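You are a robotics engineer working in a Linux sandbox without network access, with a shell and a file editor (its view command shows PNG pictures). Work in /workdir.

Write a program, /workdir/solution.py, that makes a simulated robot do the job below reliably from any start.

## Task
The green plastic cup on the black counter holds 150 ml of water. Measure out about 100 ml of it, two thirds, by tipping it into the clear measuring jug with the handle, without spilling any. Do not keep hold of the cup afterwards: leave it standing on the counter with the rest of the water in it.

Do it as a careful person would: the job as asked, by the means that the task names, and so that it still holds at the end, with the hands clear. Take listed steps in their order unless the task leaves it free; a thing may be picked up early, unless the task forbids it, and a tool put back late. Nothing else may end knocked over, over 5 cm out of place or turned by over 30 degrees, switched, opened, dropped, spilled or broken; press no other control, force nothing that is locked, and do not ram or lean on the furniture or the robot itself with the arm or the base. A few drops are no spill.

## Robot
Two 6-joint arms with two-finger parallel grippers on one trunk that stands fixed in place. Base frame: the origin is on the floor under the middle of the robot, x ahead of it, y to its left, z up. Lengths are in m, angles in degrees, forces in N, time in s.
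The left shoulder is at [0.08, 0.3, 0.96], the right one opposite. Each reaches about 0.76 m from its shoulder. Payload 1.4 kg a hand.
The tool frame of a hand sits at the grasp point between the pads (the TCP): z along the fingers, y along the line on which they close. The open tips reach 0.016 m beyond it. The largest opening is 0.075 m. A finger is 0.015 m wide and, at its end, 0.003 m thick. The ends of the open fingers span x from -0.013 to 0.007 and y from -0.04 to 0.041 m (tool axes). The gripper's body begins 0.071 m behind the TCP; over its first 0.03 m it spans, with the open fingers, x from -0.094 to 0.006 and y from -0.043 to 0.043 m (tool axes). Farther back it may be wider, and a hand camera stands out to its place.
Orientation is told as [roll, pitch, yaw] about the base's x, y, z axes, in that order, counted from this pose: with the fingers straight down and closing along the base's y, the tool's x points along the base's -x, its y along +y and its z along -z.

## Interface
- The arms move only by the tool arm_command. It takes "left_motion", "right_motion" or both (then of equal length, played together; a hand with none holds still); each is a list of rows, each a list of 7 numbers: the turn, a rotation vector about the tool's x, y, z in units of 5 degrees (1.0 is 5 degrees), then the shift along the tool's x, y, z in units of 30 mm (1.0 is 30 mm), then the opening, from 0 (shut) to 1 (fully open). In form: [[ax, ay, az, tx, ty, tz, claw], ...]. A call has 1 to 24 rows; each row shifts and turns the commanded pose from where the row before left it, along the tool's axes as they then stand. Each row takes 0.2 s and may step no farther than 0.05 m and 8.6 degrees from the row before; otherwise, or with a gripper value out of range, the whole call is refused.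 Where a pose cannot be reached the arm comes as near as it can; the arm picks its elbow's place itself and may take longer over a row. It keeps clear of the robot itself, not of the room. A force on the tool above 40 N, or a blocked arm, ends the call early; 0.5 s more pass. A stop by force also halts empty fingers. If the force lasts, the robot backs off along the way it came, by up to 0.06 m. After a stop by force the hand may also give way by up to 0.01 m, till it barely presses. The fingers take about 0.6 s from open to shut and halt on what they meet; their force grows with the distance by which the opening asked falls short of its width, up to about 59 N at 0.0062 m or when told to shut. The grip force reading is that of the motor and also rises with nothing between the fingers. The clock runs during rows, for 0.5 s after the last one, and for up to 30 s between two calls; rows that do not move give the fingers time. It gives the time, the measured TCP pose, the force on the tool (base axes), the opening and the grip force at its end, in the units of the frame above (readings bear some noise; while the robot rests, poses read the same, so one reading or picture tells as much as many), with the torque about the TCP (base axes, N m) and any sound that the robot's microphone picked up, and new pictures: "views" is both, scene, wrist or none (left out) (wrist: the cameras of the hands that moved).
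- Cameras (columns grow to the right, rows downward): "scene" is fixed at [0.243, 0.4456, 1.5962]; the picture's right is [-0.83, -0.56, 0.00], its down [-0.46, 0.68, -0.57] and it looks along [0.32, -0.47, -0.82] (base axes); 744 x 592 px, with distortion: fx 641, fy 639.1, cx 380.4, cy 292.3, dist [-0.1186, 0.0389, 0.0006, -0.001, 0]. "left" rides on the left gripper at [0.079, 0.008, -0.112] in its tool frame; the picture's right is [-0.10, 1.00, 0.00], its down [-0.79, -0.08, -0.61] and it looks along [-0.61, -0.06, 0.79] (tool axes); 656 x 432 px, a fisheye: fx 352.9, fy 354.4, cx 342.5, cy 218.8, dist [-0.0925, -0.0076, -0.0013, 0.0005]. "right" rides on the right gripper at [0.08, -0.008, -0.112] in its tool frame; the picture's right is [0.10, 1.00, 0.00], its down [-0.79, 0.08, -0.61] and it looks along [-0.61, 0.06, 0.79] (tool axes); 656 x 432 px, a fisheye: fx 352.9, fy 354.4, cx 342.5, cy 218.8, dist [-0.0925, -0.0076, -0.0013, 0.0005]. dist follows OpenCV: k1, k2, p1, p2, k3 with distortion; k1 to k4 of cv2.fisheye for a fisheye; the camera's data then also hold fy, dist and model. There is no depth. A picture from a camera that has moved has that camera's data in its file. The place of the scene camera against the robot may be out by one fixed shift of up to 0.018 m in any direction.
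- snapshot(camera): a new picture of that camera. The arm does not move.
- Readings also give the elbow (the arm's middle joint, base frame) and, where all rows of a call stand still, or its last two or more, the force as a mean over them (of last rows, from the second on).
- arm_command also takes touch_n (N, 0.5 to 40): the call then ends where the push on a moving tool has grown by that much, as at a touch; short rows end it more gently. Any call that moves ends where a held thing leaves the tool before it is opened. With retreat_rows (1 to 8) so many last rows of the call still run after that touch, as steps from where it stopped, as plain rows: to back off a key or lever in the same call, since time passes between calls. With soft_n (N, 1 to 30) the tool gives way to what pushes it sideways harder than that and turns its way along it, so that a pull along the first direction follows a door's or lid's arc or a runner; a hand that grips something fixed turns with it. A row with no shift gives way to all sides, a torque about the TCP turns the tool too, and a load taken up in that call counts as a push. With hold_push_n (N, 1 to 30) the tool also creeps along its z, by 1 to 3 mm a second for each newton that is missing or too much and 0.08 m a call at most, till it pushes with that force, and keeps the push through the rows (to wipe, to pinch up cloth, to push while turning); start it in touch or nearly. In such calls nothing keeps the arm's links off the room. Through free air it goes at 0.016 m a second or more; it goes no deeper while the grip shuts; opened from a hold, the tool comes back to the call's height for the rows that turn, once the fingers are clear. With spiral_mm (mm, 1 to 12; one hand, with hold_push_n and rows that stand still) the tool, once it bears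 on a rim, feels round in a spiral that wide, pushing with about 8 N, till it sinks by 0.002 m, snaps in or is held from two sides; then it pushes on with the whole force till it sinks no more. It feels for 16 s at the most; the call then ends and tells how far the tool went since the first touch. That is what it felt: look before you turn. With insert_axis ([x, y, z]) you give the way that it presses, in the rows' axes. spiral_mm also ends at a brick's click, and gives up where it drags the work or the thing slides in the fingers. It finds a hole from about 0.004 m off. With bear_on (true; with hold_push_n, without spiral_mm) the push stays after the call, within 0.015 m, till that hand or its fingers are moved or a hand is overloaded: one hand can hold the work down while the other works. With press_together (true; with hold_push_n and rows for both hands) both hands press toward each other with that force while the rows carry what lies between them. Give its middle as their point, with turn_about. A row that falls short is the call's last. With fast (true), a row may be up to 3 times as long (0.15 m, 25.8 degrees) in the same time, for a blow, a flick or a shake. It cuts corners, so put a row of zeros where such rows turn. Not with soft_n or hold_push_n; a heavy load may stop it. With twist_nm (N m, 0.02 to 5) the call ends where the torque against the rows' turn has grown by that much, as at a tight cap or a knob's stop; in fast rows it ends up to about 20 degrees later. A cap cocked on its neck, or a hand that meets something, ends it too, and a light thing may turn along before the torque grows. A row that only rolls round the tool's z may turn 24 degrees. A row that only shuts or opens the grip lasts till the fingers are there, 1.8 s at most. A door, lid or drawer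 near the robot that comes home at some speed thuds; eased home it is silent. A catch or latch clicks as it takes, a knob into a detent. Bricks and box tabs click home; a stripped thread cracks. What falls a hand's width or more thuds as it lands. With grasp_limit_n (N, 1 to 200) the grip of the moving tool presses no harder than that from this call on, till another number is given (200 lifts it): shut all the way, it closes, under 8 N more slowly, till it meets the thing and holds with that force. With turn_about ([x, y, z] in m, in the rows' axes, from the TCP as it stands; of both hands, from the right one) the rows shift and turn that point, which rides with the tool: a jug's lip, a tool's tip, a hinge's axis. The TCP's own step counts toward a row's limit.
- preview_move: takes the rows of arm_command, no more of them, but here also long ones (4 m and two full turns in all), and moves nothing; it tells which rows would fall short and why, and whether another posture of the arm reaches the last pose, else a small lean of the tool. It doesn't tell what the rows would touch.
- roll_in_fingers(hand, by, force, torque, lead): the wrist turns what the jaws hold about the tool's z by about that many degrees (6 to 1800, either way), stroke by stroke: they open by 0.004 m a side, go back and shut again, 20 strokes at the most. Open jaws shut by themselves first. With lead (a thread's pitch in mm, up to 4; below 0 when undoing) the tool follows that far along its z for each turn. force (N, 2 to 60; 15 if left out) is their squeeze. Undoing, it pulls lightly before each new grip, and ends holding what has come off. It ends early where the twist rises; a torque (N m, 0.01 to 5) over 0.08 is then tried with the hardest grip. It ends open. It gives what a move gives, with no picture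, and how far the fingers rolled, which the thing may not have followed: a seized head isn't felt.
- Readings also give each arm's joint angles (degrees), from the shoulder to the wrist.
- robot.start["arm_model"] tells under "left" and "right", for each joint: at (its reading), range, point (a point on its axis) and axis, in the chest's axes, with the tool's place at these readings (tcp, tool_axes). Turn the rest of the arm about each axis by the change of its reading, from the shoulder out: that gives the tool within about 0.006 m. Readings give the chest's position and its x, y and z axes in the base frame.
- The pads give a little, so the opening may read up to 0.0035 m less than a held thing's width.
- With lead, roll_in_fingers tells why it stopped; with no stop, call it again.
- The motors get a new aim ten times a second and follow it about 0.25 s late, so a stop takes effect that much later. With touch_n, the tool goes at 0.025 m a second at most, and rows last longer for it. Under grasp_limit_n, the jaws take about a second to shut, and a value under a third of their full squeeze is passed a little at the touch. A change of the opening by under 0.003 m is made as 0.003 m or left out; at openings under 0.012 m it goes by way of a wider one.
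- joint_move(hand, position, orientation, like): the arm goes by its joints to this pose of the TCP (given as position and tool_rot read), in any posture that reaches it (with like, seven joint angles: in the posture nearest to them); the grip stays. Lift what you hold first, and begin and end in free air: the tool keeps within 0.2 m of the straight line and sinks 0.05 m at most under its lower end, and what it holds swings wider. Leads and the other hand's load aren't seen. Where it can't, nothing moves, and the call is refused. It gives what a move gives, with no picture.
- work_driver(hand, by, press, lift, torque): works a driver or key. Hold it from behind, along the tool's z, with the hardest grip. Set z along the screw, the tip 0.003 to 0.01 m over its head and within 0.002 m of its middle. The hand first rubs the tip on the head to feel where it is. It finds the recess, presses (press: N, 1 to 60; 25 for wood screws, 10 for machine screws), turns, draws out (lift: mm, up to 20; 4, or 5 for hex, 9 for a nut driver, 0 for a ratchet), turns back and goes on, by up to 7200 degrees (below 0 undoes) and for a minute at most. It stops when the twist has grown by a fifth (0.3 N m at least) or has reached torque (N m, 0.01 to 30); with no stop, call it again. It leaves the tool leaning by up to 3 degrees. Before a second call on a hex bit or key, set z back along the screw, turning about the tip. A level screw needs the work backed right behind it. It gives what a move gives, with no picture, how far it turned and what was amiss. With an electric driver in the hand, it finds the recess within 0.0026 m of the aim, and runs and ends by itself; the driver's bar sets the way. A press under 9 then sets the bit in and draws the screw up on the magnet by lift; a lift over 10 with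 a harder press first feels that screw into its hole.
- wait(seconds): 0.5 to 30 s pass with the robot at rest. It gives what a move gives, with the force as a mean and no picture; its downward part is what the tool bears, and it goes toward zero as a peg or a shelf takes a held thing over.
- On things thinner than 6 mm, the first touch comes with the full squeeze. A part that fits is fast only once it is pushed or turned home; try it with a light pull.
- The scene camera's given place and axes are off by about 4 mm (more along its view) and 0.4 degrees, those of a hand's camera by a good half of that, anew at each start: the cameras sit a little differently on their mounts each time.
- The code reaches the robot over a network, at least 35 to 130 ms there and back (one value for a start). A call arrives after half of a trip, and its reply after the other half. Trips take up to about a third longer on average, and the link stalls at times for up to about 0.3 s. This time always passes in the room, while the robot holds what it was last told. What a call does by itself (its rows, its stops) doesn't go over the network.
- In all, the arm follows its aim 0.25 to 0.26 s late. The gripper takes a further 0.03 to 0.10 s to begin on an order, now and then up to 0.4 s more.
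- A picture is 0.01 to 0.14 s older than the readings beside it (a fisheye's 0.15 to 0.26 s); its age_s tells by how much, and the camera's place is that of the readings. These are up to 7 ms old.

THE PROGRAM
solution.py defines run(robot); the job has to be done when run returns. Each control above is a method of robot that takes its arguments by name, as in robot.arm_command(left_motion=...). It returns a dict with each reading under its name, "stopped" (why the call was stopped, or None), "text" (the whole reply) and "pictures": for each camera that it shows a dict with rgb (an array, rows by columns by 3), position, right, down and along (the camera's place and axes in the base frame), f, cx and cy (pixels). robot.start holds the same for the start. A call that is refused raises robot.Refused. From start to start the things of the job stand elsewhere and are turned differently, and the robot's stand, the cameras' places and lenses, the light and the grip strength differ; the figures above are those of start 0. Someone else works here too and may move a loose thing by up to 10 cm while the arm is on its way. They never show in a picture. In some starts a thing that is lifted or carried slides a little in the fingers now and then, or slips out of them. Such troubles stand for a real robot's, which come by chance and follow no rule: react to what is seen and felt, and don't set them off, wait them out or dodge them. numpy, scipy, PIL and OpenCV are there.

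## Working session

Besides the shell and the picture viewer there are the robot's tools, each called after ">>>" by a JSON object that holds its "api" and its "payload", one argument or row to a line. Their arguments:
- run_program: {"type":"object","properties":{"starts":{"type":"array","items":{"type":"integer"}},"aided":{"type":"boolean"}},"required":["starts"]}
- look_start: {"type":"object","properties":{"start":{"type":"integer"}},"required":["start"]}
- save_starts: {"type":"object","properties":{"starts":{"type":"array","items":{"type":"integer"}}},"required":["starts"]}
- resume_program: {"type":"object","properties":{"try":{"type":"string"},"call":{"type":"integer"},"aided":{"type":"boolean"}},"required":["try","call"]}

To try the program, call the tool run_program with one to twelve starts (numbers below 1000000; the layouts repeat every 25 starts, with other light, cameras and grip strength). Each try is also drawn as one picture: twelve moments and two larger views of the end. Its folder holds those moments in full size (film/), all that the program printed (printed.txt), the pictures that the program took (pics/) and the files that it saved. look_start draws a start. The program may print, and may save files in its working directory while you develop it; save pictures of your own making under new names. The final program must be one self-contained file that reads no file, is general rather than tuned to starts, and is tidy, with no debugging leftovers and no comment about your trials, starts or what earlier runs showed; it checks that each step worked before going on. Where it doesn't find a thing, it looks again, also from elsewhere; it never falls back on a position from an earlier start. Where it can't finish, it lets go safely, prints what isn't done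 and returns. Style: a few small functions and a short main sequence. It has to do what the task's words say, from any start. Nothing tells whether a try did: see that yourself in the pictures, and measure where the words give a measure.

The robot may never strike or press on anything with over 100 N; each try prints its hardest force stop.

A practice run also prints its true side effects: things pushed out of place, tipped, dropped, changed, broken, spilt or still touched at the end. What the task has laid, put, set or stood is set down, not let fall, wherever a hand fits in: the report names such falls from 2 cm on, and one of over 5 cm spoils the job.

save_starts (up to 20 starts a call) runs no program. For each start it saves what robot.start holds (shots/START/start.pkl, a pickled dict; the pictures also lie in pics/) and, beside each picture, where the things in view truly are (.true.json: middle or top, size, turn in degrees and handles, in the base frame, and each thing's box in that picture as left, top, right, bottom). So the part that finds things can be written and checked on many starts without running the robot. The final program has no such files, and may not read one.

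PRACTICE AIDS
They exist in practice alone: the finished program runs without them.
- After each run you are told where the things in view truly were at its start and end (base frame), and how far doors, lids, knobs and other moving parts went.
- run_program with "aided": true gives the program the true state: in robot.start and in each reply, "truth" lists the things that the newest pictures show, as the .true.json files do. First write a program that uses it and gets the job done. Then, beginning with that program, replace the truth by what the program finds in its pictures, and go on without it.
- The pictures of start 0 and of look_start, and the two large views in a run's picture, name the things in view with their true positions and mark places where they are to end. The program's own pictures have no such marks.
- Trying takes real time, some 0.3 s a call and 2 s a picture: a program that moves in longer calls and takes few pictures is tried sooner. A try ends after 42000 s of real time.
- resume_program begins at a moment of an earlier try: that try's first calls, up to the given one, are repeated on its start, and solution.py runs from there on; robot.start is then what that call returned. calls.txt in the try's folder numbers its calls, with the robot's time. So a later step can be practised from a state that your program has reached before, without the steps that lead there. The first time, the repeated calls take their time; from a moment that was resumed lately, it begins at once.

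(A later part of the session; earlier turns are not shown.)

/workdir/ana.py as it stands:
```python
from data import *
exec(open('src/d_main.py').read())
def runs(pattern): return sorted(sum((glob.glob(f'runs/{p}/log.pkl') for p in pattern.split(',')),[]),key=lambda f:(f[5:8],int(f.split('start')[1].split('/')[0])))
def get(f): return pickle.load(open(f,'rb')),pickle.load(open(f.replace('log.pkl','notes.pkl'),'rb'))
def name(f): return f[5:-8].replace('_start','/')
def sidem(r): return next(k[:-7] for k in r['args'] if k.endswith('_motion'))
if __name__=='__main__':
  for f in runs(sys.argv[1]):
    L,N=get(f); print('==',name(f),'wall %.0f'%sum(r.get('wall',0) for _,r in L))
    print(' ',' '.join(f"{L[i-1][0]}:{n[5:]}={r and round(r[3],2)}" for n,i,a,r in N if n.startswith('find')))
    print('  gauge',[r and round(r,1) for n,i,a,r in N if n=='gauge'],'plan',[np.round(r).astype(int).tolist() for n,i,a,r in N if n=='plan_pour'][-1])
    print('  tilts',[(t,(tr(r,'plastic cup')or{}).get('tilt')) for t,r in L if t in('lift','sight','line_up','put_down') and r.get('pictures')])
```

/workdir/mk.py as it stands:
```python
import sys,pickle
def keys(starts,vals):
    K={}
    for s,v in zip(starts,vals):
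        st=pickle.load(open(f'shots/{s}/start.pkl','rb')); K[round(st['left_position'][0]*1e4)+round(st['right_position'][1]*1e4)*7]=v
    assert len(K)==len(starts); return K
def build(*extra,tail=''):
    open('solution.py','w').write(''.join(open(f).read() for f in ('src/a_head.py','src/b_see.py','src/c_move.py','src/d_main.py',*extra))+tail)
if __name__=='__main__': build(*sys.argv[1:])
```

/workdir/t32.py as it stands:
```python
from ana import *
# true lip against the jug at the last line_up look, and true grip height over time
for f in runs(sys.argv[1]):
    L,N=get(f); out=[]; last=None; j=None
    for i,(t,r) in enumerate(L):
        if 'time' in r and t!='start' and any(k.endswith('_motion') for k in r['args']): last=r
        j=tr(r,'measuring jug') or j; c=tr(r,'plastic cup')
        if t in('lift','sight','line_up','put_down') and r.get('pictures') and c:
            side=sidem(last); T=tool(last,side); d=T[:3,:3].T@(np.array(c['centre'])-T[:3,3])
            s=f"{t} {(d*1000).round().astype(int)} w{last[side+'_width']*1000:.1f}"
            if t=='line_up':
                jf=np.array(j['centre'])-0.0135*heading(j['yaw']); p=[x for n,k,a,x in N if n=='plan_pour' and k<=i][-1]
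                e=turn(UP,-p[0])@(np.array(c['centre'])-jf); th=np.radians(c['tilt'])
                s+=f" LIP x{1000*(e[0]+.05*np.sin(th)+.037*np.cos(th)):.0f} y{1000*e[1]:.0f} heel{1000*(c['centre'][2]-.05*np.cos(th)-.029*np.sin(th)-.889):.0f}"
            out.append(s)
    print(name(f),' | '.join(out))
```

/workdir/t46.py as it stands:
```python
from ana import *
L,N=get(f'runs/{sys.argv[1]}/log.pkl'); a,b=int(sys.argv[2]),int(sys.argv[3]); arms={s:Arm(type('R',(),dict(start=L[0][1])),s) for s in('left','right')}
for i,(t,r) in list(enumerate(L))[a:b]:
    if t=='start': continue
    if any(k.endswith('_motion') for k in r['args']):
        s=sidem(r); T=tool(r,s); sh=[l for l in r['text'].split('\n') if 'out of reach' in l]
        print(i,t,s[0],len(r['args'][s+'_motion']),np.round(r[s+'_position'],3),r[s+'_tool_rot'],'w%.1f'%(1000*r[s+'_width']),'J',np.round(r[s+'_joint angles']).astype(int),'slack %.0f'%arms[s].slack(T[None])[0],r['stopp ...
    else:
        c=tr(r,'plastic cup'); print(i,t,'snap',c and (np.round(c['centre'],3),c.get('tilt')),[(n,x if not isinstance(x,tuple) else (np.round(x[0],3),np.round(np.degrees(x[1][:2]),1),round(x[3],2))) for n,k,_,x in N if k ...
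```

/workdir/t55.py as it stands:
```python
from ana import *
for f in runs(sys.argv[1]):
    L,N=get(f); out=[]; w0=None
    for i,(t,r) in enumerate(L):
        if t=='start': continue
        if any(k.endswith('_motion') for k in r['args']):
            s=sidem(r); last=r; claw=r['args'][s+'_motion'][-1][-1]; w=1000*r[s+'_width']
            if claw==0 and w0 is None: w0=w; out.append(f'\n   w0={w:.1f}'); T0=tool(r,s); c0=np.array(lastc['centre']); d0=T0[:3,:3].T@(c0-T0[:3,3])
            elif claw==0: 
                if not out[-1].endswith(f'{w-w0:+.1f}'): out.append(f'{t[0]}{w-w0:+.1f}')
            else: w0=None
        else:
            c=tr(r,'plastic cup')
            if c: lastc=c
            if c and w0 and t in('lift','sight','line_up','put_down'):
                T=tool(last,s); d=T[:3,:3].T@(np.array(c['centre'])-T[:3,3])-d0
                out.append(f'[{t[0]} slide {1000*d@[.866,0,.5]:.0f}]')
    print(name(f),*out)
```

>>> {"api": "run_program", "payload": {
  "starts": [208,201,110,22,19,206],
  "aided": true
}}

```text
start 208: the program ran to its end; ended at 197 s after 117 calls; force stops 0; side effects: none; picture: runs/019_start208/film.png
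truly, at the start (base frame, m): plastic cup middle [0.577, -0.142, 0.794], turned 97.0 degrees; measuring jug middle [0.559, 0.146, 0.816], turned -150.0 degrees; spare pump head middle [0.772, 0.399, 0.895], slid to -0.0 (shut 0.0, open 0.011); spare pump middle [0.78, 0.4, 0.813], turned -82.0 degrees; clear spare bottle middle [0.78, 0.4, 0.805], turned -82.0 degrees; top vanity unit drawer middle [0.708, 0.215, 0.632], slid to 0.0 (shut 0.0, open 0.415); sponge middle [0.78, -0.19, 0.76]; scrubbing brush middle [0.827, -0.3, 0.786], turned 5.0 degrees; funnel middle [0.8, 0.17, 0.783], turned 70.0 degrees
truly, at the end (base frame, m): plastic cup middle [0.569, -0.136, 0.794], turned 118.0 degrees; measuring jug middle [0.559, 0.146, 0.816], turned -150.0 degrees; spare pump head middle [0.772, 0.399, 0.895], slid to -0.0 (shut 0.0, open 0.011)
truly, parts that move: spare pump head slides from 0 (shut) to 11 (open) mm: -0 at the start, -0 to -0 on the way, -0 at the end; top vanity unit drawer slides from 0 (shut) to 415 (open) mm: 0 at the start, 0 to 0 on the way, 0 at the end; left cleaning cupboard door turns from 0 (shut) to 108 (open) degrees: 0 at the start, 0 to 0 on the way, 0 at the end
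Setback: the cup has slid in the fingers.
Setback: the cup has slid in the fingers.
Done: the cup held 152 ml and was last seen standing with 51 ml.

start 201: the program ran to its end; ended at 227 s after 129 calls; force stops 0; side effects: none; picture: runs/019_start201/film.png
truly, at the start (base frame, m): plastic cup middle [0.683, -0.119, 0.794], turned -67.0 degrees; measuring jug middle [0.57, 0.197, 0.816], turned 95.0 degrees; spare pump head middle [0.822, 0.349, 0.895], slid to -0.0 (shut 0.0, open 0.011); spare pump middle [0.83, 0.35, 0.813], turned -82.0 degrees; clear spare bottle middle [0.83, 0.35, 0.805], turned -82.0 degrees
truly, at the end (base frame, m): plastic cup middle [0.649, -0.016, 0.794], turned -74.0 degrees; measuring jug middle [0.57, 0.197, 0.816], turned 95.0 degrees
truly, parts that move: spare pump head slides from 0 (shut) to 11 (open) mm: -0 at the start, -0 to -0 on the way, -0 at the end; top vanity unit drawer slides from 0 (shut) to 415 (open) mm: 0 at the start, 0 to 0 on the way, 0 at the end; left cleaning cupboard door turns from 0 (shut) to 108 (open) degrees: 0 at the start, 0 to 0 on the way, 0 at the end; second vanity unit drawer slides from 0 (shut) to 415 (open) mm: 0 at the start, 0 to 0 on the way, 0 at the end
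Setback: the right arm does not reach well over the jug.
Done: the cup held 151 ml and was last seen standing with 48 ml.

start 110: the program ran to its end; ended at 85 s after 45 calls; force stops 0; side effects: none; picture: runs/019_start110/film.png
truly, at the start (base frame, m): plastic cup middle [0.513, -0.142, 0.794], turned 174.0 degrees; measuring jug middle [0.539, 0.16, 0.816], turned 8.0 degrees; spare pump head middle [0.772, 0.299, 0.895], slid to -0.0 (shut 0.0, open 0.011); spare pump middle [0.78, 0.3, 0.813], turned -82.0 degrees; clear spare bottle middle [0.78, 0.3, 0.805], turned -82.0 degrees; sponge middle [0.78, -0.29, 0.76]; top vanity unit drawer middle [0.708, 0.115, 0.632], slid to 0.0 (shut 0.0, open 0.415); toothbrush middle [0.82, -0.19, 0.752], turned -10.0 degrees
truly, at the end (base frame, m): plastic cup middle [0.518, -0.146, 0.794], turned -173.0 degrees; measuring jug middle [0.539, 0.16, 0.816], turned 8.0 degrees
truly, parts that move: spare pump head slides from 0 (shut) to 11 (open) mm: -0 at the start, -0 to -0 on the way, -0 at the end; top vanity unit drawer slides from 0 (shut) to 415 (open) mm: 0 at the start, 0 to 0 on the way, 0 at the end; second vanity unit drawer slides from 0 (shut) to 415 (open) mm: 0 at the start, 0 to 0 on the way, 0 at the end; left cleaning cupboard door turns from 0 (shut) to 108 (open) degrees: 0 at the start, 0 to 0 on the way, 0 at the end
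Done: the cup held 151 ml and was last seen standing with 51 ml.

start 22: the program ran to its end; ended at 94 s after 49 calls; force stops 0; side effects: none; picture: runs/019_start22/film.png
truly, at the start (base frame, m): plastic cup middle [0.66, -0.071, 0.794], turned 40.0 degrees; measuring jug middle [0.544, 0.225, 0.816], turned -133.0 degrees; spare pump head middle [0.772, 0.349, 0.895], slid to -0.0 (shut 0.0, open 0.011); spare pump middle [0.78, 0.35, 0.813], turned -82.0 degrees; clear spare bottle middle [0.78, 0.35, 0.805], turned -82.0 degrees; sponge middle [0.78, -0.24, 0.76]; top vanity unit drawer middle [0.708, 0.165, 0.632], slid to 0.0 (shut 0.0, open 0.415); scrubbing brush middle [0.827, -0.35, 0.786], turned 5.0 degrees
truly, at the end (base frame, m): plastic cup middle [0.662, -0.069, 0.794], turned 36.0 degrees; measuring jug middle [0.544, 0.225, 0.816], turned -133.0 degrees; spare pump head middle [0.772, 0.349, 0.895], slid to -0.0 (shut 0.0, open 0.011)
truly, parts that move: spare pump head slides from 0 (shut) to 11 (open) mm: -0 at the start, -0 to -0 on the way, -0 at the end; top vanity unit drawer slides from 0 (shut) to 415 (open) mm: 0 at the start, 0 to 0 on the way, 0 at the end; second vanity unit drawer slides from 0 (shut) to 415 (open) mm: 0 at the start, 0 to 0 on the way, 0 at the end
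Done: the cup held 152 ml and was last seen standing with 54 ml.

start 19: the program ran to its end; ended at 82 s after 44 calls; force stops 0; side effects: none; picture: runs/019_start19/film.png
truly, at the start (base frame, m): plastic cup middle [0.559, -0.142, 0.794], turned 137.0 degrees; measuring jug middle [0.521, 0.204, 0.816], turned -30.0 degrees; spare pump head middle [0.722, 0.399, 0.895], slid to -0.0 (shut 0.0, open 0.011); spare pump middle [0.73, 0.4, 0.813], turned -82.0 degrees; clear spare bottle middle [0.73, 0.4, 0.805], turned -82.0 degrees; sponge middle [0.73, -0.19, 0.76]; scrubbing brush middle [0.777, -0.3, 0.786], turned 5.0 degrees; funnel middle [0.75, 0.17, 0.783], turned 70.0 degrees; toothbrush middle [0.77, -0.09, 0.752], turned -10.0 degrees; blue refill cap middle [0.84, 0.3, 0.91], turned -98.0 degrees; soap refill bottle middle [0.84, 0.3, 0.83], turned -98.0 degrees
truly, at the end (base frame, m): plastic cup middle [0.565, -0.145, 0.794], turned 140.0 degrees; measuring jug middle [0.521, 0.204, 0.816], turned -30.0 degrees; spare pump head middle [0.722, 0.399, 0.895], slid to -0.0 (shut 0.0, open 0.011); spare pump middle [0.73, 0.4, 0.813], turned -82.0 degrees
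truly, parts that move: spare pump head slides from 0 (shut) to 11 (open) mm: -0 at the start, -0 to -0 on the way, -0 at the end; left cleaning cupboard door turns from 0 (shut) to 108 (open) degrees: 0 at the start, 0 to 0 on the way, 0 at the end
Done: the cup held 151 ml and was last seen standing with 50 ml.

start 206: the program ran to its end; ended at 78 s after 45 calls; force stops 0; side effects: none; picture: runs/019_start206/film.png
truly, at the start (base frame, m): plastic cup middle [0.639, -0.203, 0.794], turned 22.0 degrees; measuring jug middle [0.633, 0.015, 0.816], turned 74.0 degrees; spare pump head middle [0.772, 0.349, 0.895], slid to -0.0 (shut 0.0, open 0.011); spare pump middle [0.78, 0.35, 0.813], turned -82.0 degrees; clear spare bottle middle [0.78, 0.35, 0.805], turned -82.0 degrees; sponge middle [0.78, -0.24, 0.76]; top vanity unit drawer middle [0.708, 0.165, 0.632], slid to 0.0 (shut 0.0, open 0.415); scrubbing brush middle [0.827, -0.35, 0.786], turned 5.0 degrees
truly, at the end (base frame, m): plastic cup middle [0.644, -0.203, 0.794], turned 22.0 degrees; measuring jug middle [0.633, 0.015, 0.816], turned 74.0 degrees; spare pump head middle [0.772, 0.349, 0.895], slid to -0.0 (shut 0.0, open 0.011)
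truly, parts that move: spare pump head slides from 0 (shut) to 11 (open) mm: -0 at the start, -0 to -0 on the way, -0 at the end; top vanity unit drawer slides from 0 (shut) to 415 (open) mm: 0 at the start, 0 to 0 on the way, 0 at the end; left cleaning cupboard door turns from 0 (shut) to 108 (open) degrees: 0 at the start, 0 to 0 on the way, 0 at the end
Done: the cup held 150 ml and was last seen standing with 51 ml.
```

```bash
cd /workdir && python ana.py '019*' && python t32.py '019*' && python t55.py '019*'
```

```text
== 019/19 wall 1231
  locate:cup=0.95 locate:cup=0.95 locate:jug=0.72 locate:jug=0.62 peek:cup=0.95 take:cup=0.88 take:cup=0.77 take:cup=0.82 lift:cup=0.44 sight:cup=0.43 sight:jug_below=0.84 line_up:cup=0.5 put_down:cup=0.34 peek:cup=0.95
  gauge [np.float64(150.8), np.float64(49.9)] plan [-91, 60, 47]
  tilts [('lift', 2), ('sight', 35), ('line_up', 44), ('put_down', 2)]
== 019/22 wall 1181
  locate:cup=0.98 locate:cup=0.75 locate:jug=None locate:jug=0.73 locate:jug=None locate:jug=None locate:jug=None locate:jug=0.68 peek:cup=0.89 take:cup=0.81 take:cup=0.79 take:cup=0.81 lift:cup=0.51 sight:cup=0.42 sight:jug_below=0.79 line_up:cup=0.43 put_down:cup=0.43 peek:cup=0.75
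  gauge [np.float64(151.6), np.float64(53.8)] plan [-87, 60, 47]
  tilts [('lift', 2), ('sight', 35), ('line_up', 45), ('put_down', 1)]
== 019/110 wall 474
  locate:cup=0.99 locate:cup=0.95 locate:jug=0.72 locate:jug=0.72 peek:cup=0.85 take:cup=0.85 take:cup=0.81 take:cup=0.78 lift:cup=0.61 sight:cup=0.47 sight:jug_below=0.87 line_up:cup=0.58 put_down:cup=0.55 peek:cup=0.82
  gauge [np.float64(150.8), np.float64(51.2)] plan [-97, 60, 47]
  tilts [('lift', 4), ('sight', 35), ('line_up', 43), ('put_down', 2)]
== 019/201 wall 1005
  locate:cup=0.95 locate:cup=0.91 locate:jug=0.77 locate:jug=0.68 peek:cup=0.96 take:cup=0.83 take:cup=0.84 take:cup=0.79 lift:cup=0.56 put_down:cup=0.57 locate:cup=0.98 locate:cup=0.89 locate:jug=0.76 locate:jug=0.7 peek:cup=0.82 take:cup=0.75 take:cup=0.89 take:cup=0.89 lift:cup=0.5 sight:cup=0.39 sight:jug_below=0.81 line_up:cup=0.43 put_down:cup=0.42 peek:cup=0.84 peek:cup=0.79 peek:cup=0.85 locate:cup=0.93 locate:cup=0.89 locate:jug=0.67 locate:jug=0.6 peek:cup=0.79 take:cup=0.77 take:cup=0.86 take:cup=0.85 lift:cup=0.51 sight:cup=0.48 sight:jug_below=0.7 line_up:cup=0.34 put_down:cup=0.52 peek:cup=0.75
  gauge [np.float64(150.8), np.float64(151.6), np.float64(65.2), np.float64(65.8), np.float64(65.8), np.float64(66.5), np.float64(47.9)] plan [-94, 60, 47]
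  tilts [('lift', 3), ('put_down', 1), ('lift', 5), ('sight', 38), ('line_up', 45), ('put_down', 4), ('lift', 4), ('sight', 37), ('line_up', 44), ('put_down', 1)]
== 019/206 wall 1179
  locate:cup=0.81 locate:cup=0.78 locate:jug=0.59 locate:jug=0.65 peek:cup=0.85 take:cup=0.77 take:cup=0.72 take:cup=0.81 lift:cup=0.49 sight:cup=0.47 sight:jug_below=0.78 line_up:cup=0.68 put_down:cup=0.56 peek:cup=0.86
  gauge [np.float64(150.0), np.float64(51.2)] plan [107, 60, 47]
  tilts [('lift', 5), ('sight', 37), ('line_up', 45), ('put_down', 1)]
== 019/208 wall 777
  locate:cup=0.98 locate:cup=0.98 locate:jug=0.66 locate:jug=0.68 peek:cup=0.85 take:cup=0.89 take:cup=0.79 take:cup=0.72 lift:cup=0.62 put_down:cup=0.71 locate:cup=0.93 locate:cup=0.97 locate:jug=0.68 locate:jug=0.69 peek:cup=0.88 take:cup=0.9 take:cup=0.75 take:cup=0.72 lift:cup=0.53 sight:cup=0.7 put_down:cup=0.66 locate:cup=0.92 locate:cup=0.97 locate:jug=0.69 locate:jug=0.7 peek:cup=0.89 take:cup=0.83 take:cup=0.77 take:cup=0.73 lift:cup=0.56 sight:cup=0.61 sight:jug_below=0.88 line_up:cup=0.57 put_down:cup=0.55 peek:cup=0.89
  gauge [np.float64(151.6), np.float64(151.6), np.float64(151.6), np.float64(51.2)] plan [-95, 60, 47]
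  tilts [('lift', 1), ('put_down', 3), ('lift', 4), ('sight', 31), ('put_down', 13), ('lift', 5), ('sight', 33), ('line_up', 44), ('put_down', 1)]
019/19 lift [-6 -5  1] w67.3 | sight [-8  1 -4] w67.3 | line_up [-9  1 -5] w67.3 LIP x6 y-11 heel29 | put_down [-6 -2  0] w67.0
019/22 lift [ 4  5 13] w68.4 | sight [-2  0  9] w67.7 | line_up [-1  0 10] w67.7 LIP x-1 y-3 heel24 | put_down [ 1 10  8] w67.0
019/110 lift [8 3 6] w69.4 | sight [ 3 -2  5] w68.6 | line_up [ 0 -3  7] w68.3 LIP x7 y-6 heel23 | put_down [1 5 4] w67.5
019/201 lift [-9  4 -3] w67.8 | put_down [-10   6  -3] w67.8 | lift [8 6 5] w69.4 | sight [ 4 -1  2] w69.4 | line_up [3 0 3] w69.4 LIP x8 y-1 heel23 | put_down [6 5 7] w67.8 | lift [9 7 3] w69.2 | sight [ 6 -1  0] w69.2 | line_up [ 6 -1  1] w69.2 LIP x7 y-0 heel29 | put_down [8 5 3] w69.0
019/206 lift [ 6 -2  6] w69.6 | sight [9 5 7] w69.6 | line_up [9 5 9] w69.6 LIP x1 y11 heel2 | put_down [ 7 -2  7] w69.3
019/208 lift [46  7 34] w71.7 | put_down [47  8 34] w71.4 | lift [19  8  9] w68.2 | sight [30 -5 25] w70.7 | put_down [23  7 19] w69.1 | lift [19  8 12] w69.4 | sight [ 8 -4 17] w68.8 | line_up [ 8 -6 18] w68.5 LIP x1 y-5 heel19 | put_down [15 11 16] w67.8
019/19 
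   w0=67.7 l-0.4 [l slide -2] l-0.4 [s slide -6] l-0.4 [l slide -7] p-0.7 [p slide -2] p-0.7
019/22 
   w0=68.4 l+0.0 [l slide 1] l+0.0 s-0.7 [s slide -6] l-0.7 [l slide -5] p-0.7 p-1.4 [p slide -5] p-1.4
019/110 
   w0=69.4 l+0.0 [l slide 1] l+0.0 s-0.8 [s slide -4] l-1.1 [l slide -5] p-1.4 p-1.9 [p slide -6] p-1.9
019/201 
   w0=68.7 l-0.9 [l slide 1] l-0.9 [p slide 1] p-0.9 t-1.5 
   w0=69.4 l+0.0 [l slide 1] l+0.0 [s slide -5] l+0.0 [l slide -5] p-0.5 p-1.6 [p slide -0] p-1.6 
   w0=69.2 l+0.0 [l slide 0] l+0.0 [s slide -4] l+0.0 [l slide -3] p-0.2 [p slide -0] p-0.2
019/206 
   w0=69.6 l+0.0 [l slide -0] l+0.0 [s slide 2] l+0.0 [l slide 3] p-0.3 [p slide 0] p-0.3
019/208 
   w0=69.4 l+2.3 [l slide 36] p+2.0 [p slide 37] p+2.0 
   w0=68.2 l+0.0 [l slide 2] l+0.0 s+2.5 [s slide 19] p+2.2 p+0.9 [p slide 10] p+0.9 
   w0=69.4 l+0.0 [l slide 0] l+0.0 s-0.6 [s slide -6] l-0.9 [l slide -6] p-1.6 [p slide -1] p-1.6
```

```bash
cd /workdir && python t46.py 019_start208 48 72 | cut -c1-220; python - <<'EOF'
from ana import *
import cv2
L,N=get('runs/019_start208/log.pkl'); ims=[]
for i,(t,r) in enumerate(L[:82]):
    if i>18 and t in('lift','sight','put_down') and r.get('pictures'):
        p=next(iter(r['pictures'].values())); im=(255*(p['rgb']/255.)**.6).astype(np.uint8).copy(); cv2.putText(im,f'{i} {t}',(5,20),0,.6,(255,255,0),2); ims.append(im)
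while len(ims)%3: ims.append(ims[0]*0)
cv2.imwrite('v/a.png',np.vstack([np.hstack(ims[k:k+3]) for k in range(0,len(ims),3)])[...,::-1])
EOF
```

```text
48 take snap (array([ 0.563, -0.132,  0.794]), 0) [('find_cup', (array([ 0.567, -0.142,  0.766]), array([-3.8,  1.7]), np.float64(0.75)))]
49 take l 4 [ 0.542 -0.12   0.822] [2.5, -64.6, -43.8] w74.9 J [ 41  55   0  85 -24  90  -1] slack 56 
50 take snap (array([ 0.563, -0.132,  0.794]), 0) [('find_cup', (array([ 0.565, -0.144,  0.764]), array([-3.7,  1.1]), np.float64(0.72)))]
51 take l 4 [ 0.561 -0.14   0.814] [3.3, -63.8, -44.4] w74.9 J [ 42  62   0  72 -18  91  -1] slack 62 
52 take l 4 [ 0.561 -0.141  0.814] [4.0, -63.7, -45.1] w68.2 J [ 42  62   0  72 -17  91  -2] slack 62 
53 lift l 11 [ 0.513 -0.1    0.966] [3.6, -59.6, -44.9] w68.2 J [42 35  0 80  5 91 -2] slack 70 
54 lift snap (array([ 0.517, -0.093,  0.945]), 4) [('find_cup', (array([ 0.516, -0.1  ,  0.915]), array([-0.2, -1.7]), np.float64(0.53)))]
55 lift l 3 [ 0.514 -0.1    0.994] [4.4, -62.5, -45.5] w68.2 J [42 33  0 80  5 91 -2] slack 70 
56 sight l 20 [0.58  0.24  1.016] [37.6, -35.5, -64.6] w70.7 J [  9  19   0  87  24  88 -42] slack 56 
57 sight snap (array([0.585, 0.255, 0.98 ]), 31) [('find_cup', (array([0.596, 0.28 , 0.954]), array([ -8.5, -30.4]), np.float64(0.7)))]
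58 put_down l 11 [ 0.513 -0.098  1.033] [6.2, -57.9, -47.2] w70.4 J [42 35  0 64 23 92 -3] slack 49 
59 put_down l 7 [ 0.555 -0.139  0.928] [1.7, -58.7, -42.4] w69.1 J [42 52  0 59 10 91  0] slack 39 
60 put_down snap (array([ 0.563, -0.136,  0.898]), 13) [('find_cup', (array([ 0.575, -0.153,  0.871]), array([-13.5,  11.1]), np.float64(0.66)))]
61 put_down l 7 [ 0.554 -0.141  0.842] [2.1, -45.1, -42.7] w69.1 J [42 72  0 32 32 92  0] slack 6 
62 touch_down l 1 [ 0.558 -0.144  0.849] [2.0, -46.1, -42.7] w69.1 J [42 73  0 29 32 92  0] slack 4 
63 touch_down l 1 [ 0.556 -0.143  0.842] [2.0, -45.5, -42.7] w69.1 J [42 73  0 30 32 92  0] slack 5 
64 touch_down l 1 [ 0.556 -0.143  0.835] [2.0, -45.3, -42.7] w69.1 J [42 73  0 30 31 92  0] slack 6 
65 touch_down l 1 [ 0.555 -0.142  0.827] [2.0, -44.9, -42.7] w69.1 J [42 74  0 32 30 92  0] slack 6 
66 touch_down l 1 [ 0.556 -0.143  0.825] [2.0, -45.3, -42.7] w69.1 J [42 74  0 32 29 92  0] slack 7 
67 touch_down l 1 [ 0.558 -0.144  0.824] [2.0, -45.9, -42.7] w69.1 J [42 74  0 32 28 92  0] slack 7 
68 let_go l 4 [ 0.56  -0.146  0.83 ] [2.1, -46.8, -42.7] w74.9 J [42 74  0 32 28 92  0] slack 7 
69 let_go l 16 [ 0.47  -0.07   1.061] [2.4, -48.6, -43.3] w74.9 J [43 32  0 56 43 92  0] slack 35 
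70 run r 3 [ 0.369 -0.382  1.08 ] [-0.3, -28.1, -14.6] w74.9 J [-15  -2   0  86  69  90   0] slack 11 
71 run l 14 [0.368 0.382 1.072] [0.7, -27.9, 15.0] w74.9 J [-14  -3   0  88  67  91   1] slack 13 
```

View /workdir/v/a.png

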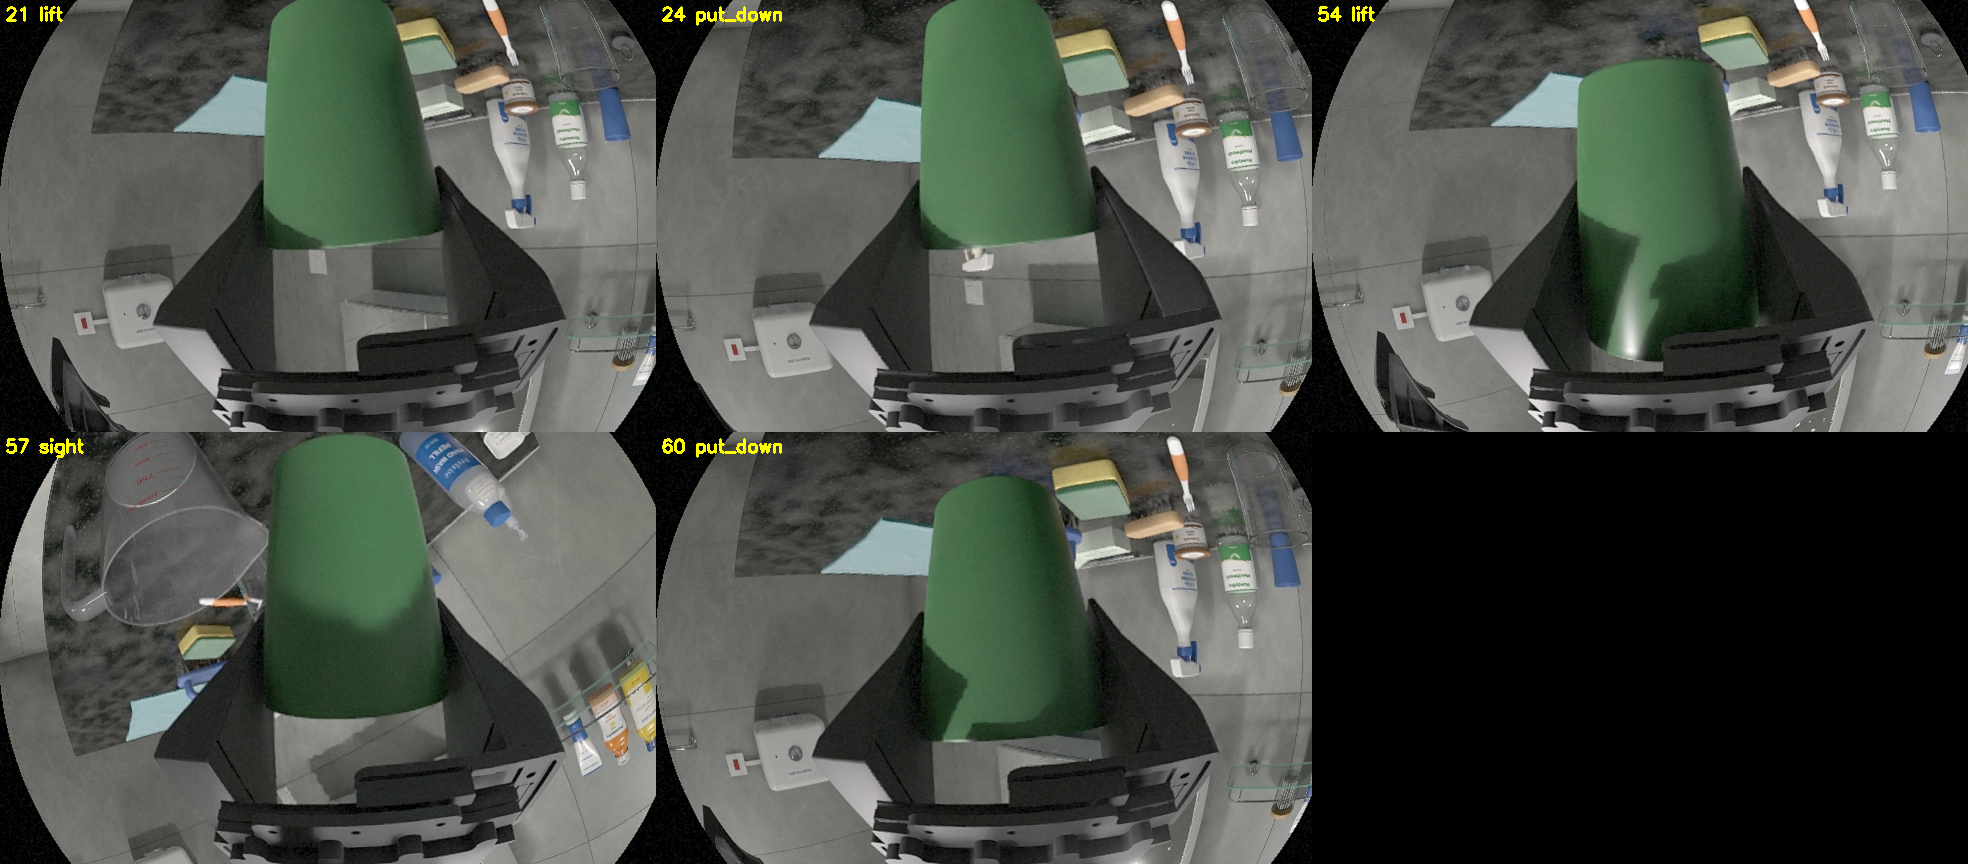

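```bash
cd /workdir && python mk.py && rm -rf src_v6 && cp -r src src_v6 && cp solution.py sol_020.py && python -m pyflakes solution.py 2>&1 | head; awk 'length>120' solution.py; grep -n "truth\|pickle\|open(" solution.py; wc -l solution.py; sed -n '/^class Job/,$p' solution.py | sed -n '1,60p;120,215p'
```

```text
python3.13: No module named pyflakes
804 solution.py
class Job:
    """What is known so far: where the cup and the jug stand, and the water in the cup at first and now."""
    cup = jug = full = water = None
    heir = None                                   # the arm that the cup was last set down for

    def enough(self):
        return self.full is not None and self.full - self.water > WANTED - LEEWAY


def grounded(view, thing):
    """A thing set upright on the counter: a hand's camera tells distances better than its own pitch."""
    sight, drop = thing.foot - view.eye, view.eye[2] - COUNTER
    return Thing(view.eye - drop * UP + np.sqrt(max(sight @ sight - drop ** 2, 0)) * heading(bearing(sight)),
                 quality=thing.quality)


def park(arm):
    with suppress(Trouble):
        arm.glide(survey_pose(arm, *PARKED))


def locate(arms, find, name):
    """Where a thing stands. The drawn-back hands look from one place after another till two views agree."""
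    sightings = []
    for swing, pitch in SURVEYS:
        for arm in arms:
            arm.glide(survey_pose(arm, swing, pitch))
            view = arm.look()
            if thing := find(view, counter_places()):
                sightings.append(grounded(view, thing))
        groups = [[b for b in sightings if np.linalg.norm(a.foot - b.foot) < 0.07] for a in sightings]
        alike = max(groups, key=lambda group: sum(thing.quality for thing in group), default=[])
        if len(alike) > 1:
            break
    if not alike:
        raise Trouble(f"the {name} is nowhere to be seen")
    return Thing(np.mean([thing.foot for thing in alike], 0))


def aptness(arm, cup, job):
    """How well an arm would take the cup from a place and pour it."""
    gripping = plan_grip(arm, cup, job.jug)[1]
    return plan_pour(arm, job.jug)[2] + gripping / 2 + 50 * (arm is job.heir) if gripping > 0 else -np.inf


def choose(arms, job):
    """The arm that pours best of those that can take the cup, and the other one."""
    arm, other = sorted(arms, key=lambda arm: aptness(arm, job.cup, job), reverse=True)
    if aptness(arm, job.cup, job) == -np.inf:
        raise Trouble("neither arm can get at the cup")
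    return arm, other


def should_hand_over(arm, other, job):
    """Whether the pour is better left to the other arm, with the cup set down where both can take it."""
    place = plan_place([arm, other], job.cup, job.jug)
    return plan_pour(arm, job.jug)[2] < 0 or aptness(other, place, job) > aptness(arm, job.cup, job) + 10


def peek(arm, job, expected):
    arm.glide(place @ arm.grip)


def way_to_pour(arm, other, job):
    """The hand's pose for each tilt and place of the cup; it follows what is learnt of the jug and the grip."""
    if should_hand_over(arm, other, job):
        job.heir = other
        raise Trouble(f"the {arm.side} arm does not reach well over the jug")
    toward, aside, _ = plan_pour(arm, job.jug)
    return lambda tilt, place=POUR_PLACE: pour_pose(arm, job.jug, toward, aside, tilt, place)


def sight(arm, other, job):
    """Brings the tilted cup beside the jug, where the hand's camera sees both, and finds the jug anew."""
    for _ in range(3):
        pose, before = way_to_pour(arm, other, job), job.jug.foot
        arm.glide(pose(0, LEVEL_PLACE), pose(tilt_holding(job.full) - SIGHT_MARGIN, SIGHT_PLACE))
        jug = find_jug_below(check_load(arm), before)
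        job.jug = jug or locate([other], find_jug, "jug")
        if not jug:
            park(other)
        elif np.linalg.norm((jug.foot - before)[:2]) < 0.05:
            return
    raise Trouble("the jug does not show beside the cup")


def line_up(arm, job, pose, tilt):
    """Sets the tilted cup's lip over the jug, till the hand's camera confirms it."""
    for _ in range(4):
        arm.glide(pose(tilt - 8), pose(tilt), speed=0.1)
        jug = refit_jug(check_load(arm), job.jug)
        if jug is None:
            raise Trouble("the jug is no longer under the cup")
        job.jug = jug
        if gap(arm.pose, pose(tilt))[2] < 0.018:
            return
    raise Trouble("the cup does not come to rest over the jug")


def pour(arm, other, job):
    """Tips the cup briskly over the jug, as far as leaves the right amount in it, and rights it."""
    pose = way_to_pour(arm, other, job)
    ready, peak = tilt_holding(job.full) - READY_MARGIN, tilt_holding(job.full - WANTED) + OVERSHOOT
    line_up(arm, job, pose, ready)
    try:
        arm.follow(pose(np.r_[np.linspace(ready, peak, 9)[1:], peak, peak, np.arange(peak - 8, ready - 8, -8)]))
    finally:
        arm.glide(pose(ready - 8), pose(0, LEVEL_PLACE), speed=0.15)


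def touch_down(arm):
    """Lowers the hand in small steps until it stays behind its aim, as the counter bears the cup."""
    lags = []
    for _ in range(20):
        arm.follow(np.array([shifted(arm.pose, -0.004 * UP)]))
        lags.append(arm.pose[2, 3] - arm.aim[2, 3])
        if lags[-1] > min(lags) + 0.005:
            return
    raise Trouble("the cup did not meet the counter")


def stand_cup(arm, place):
    """Takes the cup over to a place and down onto the counter."""
    arm.glide(raised(place) @ arm.grip)
    arm.glide(shifted(place, 0.09 * UP) @ arm.grip, speed=0.15)
    arm.look_at_load()
    arm.glide(shifted(place, 0.018 * UP) @ arm.grip, speed=0.1)
    touch_down(arm)


def put_down(arm, other, job):
    """Stands the cup on the counter, and only then lets go; where the other arm reaches it, if that one has to pour."""
    job.cup = plan_place([arm, other] if job.heir is other else [arm], job.cup, job.jug)
    azimuth, _ = plan_grip(arm, job.cup, job.jug)
    for swing in (0, 0, -10, 10):
        try:
            stand_cup(arm, standing(job.cup, azimuth + swing))
        except Trouble as trouble:
            print(f"While putting the cup down: {trouble}.")
            if arm.holding:
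                continue
        return let_go(arm)
    raise Stuck("the cup is still in the hand, as it could not be stood on the counter")


def attempt(arms, job):
    job.cup, job.jug = locate(arms, find_cup, "cup"), locate(arms, find_jug, "jug")
    arm, other = choose(arms, job)
    park(other)
    peek(arm, job, job.water or STATED)
    if job.enough():
        return
    take(arm, job)
    try:
        lift(arm, job)
        sight(arm, other, job)
```

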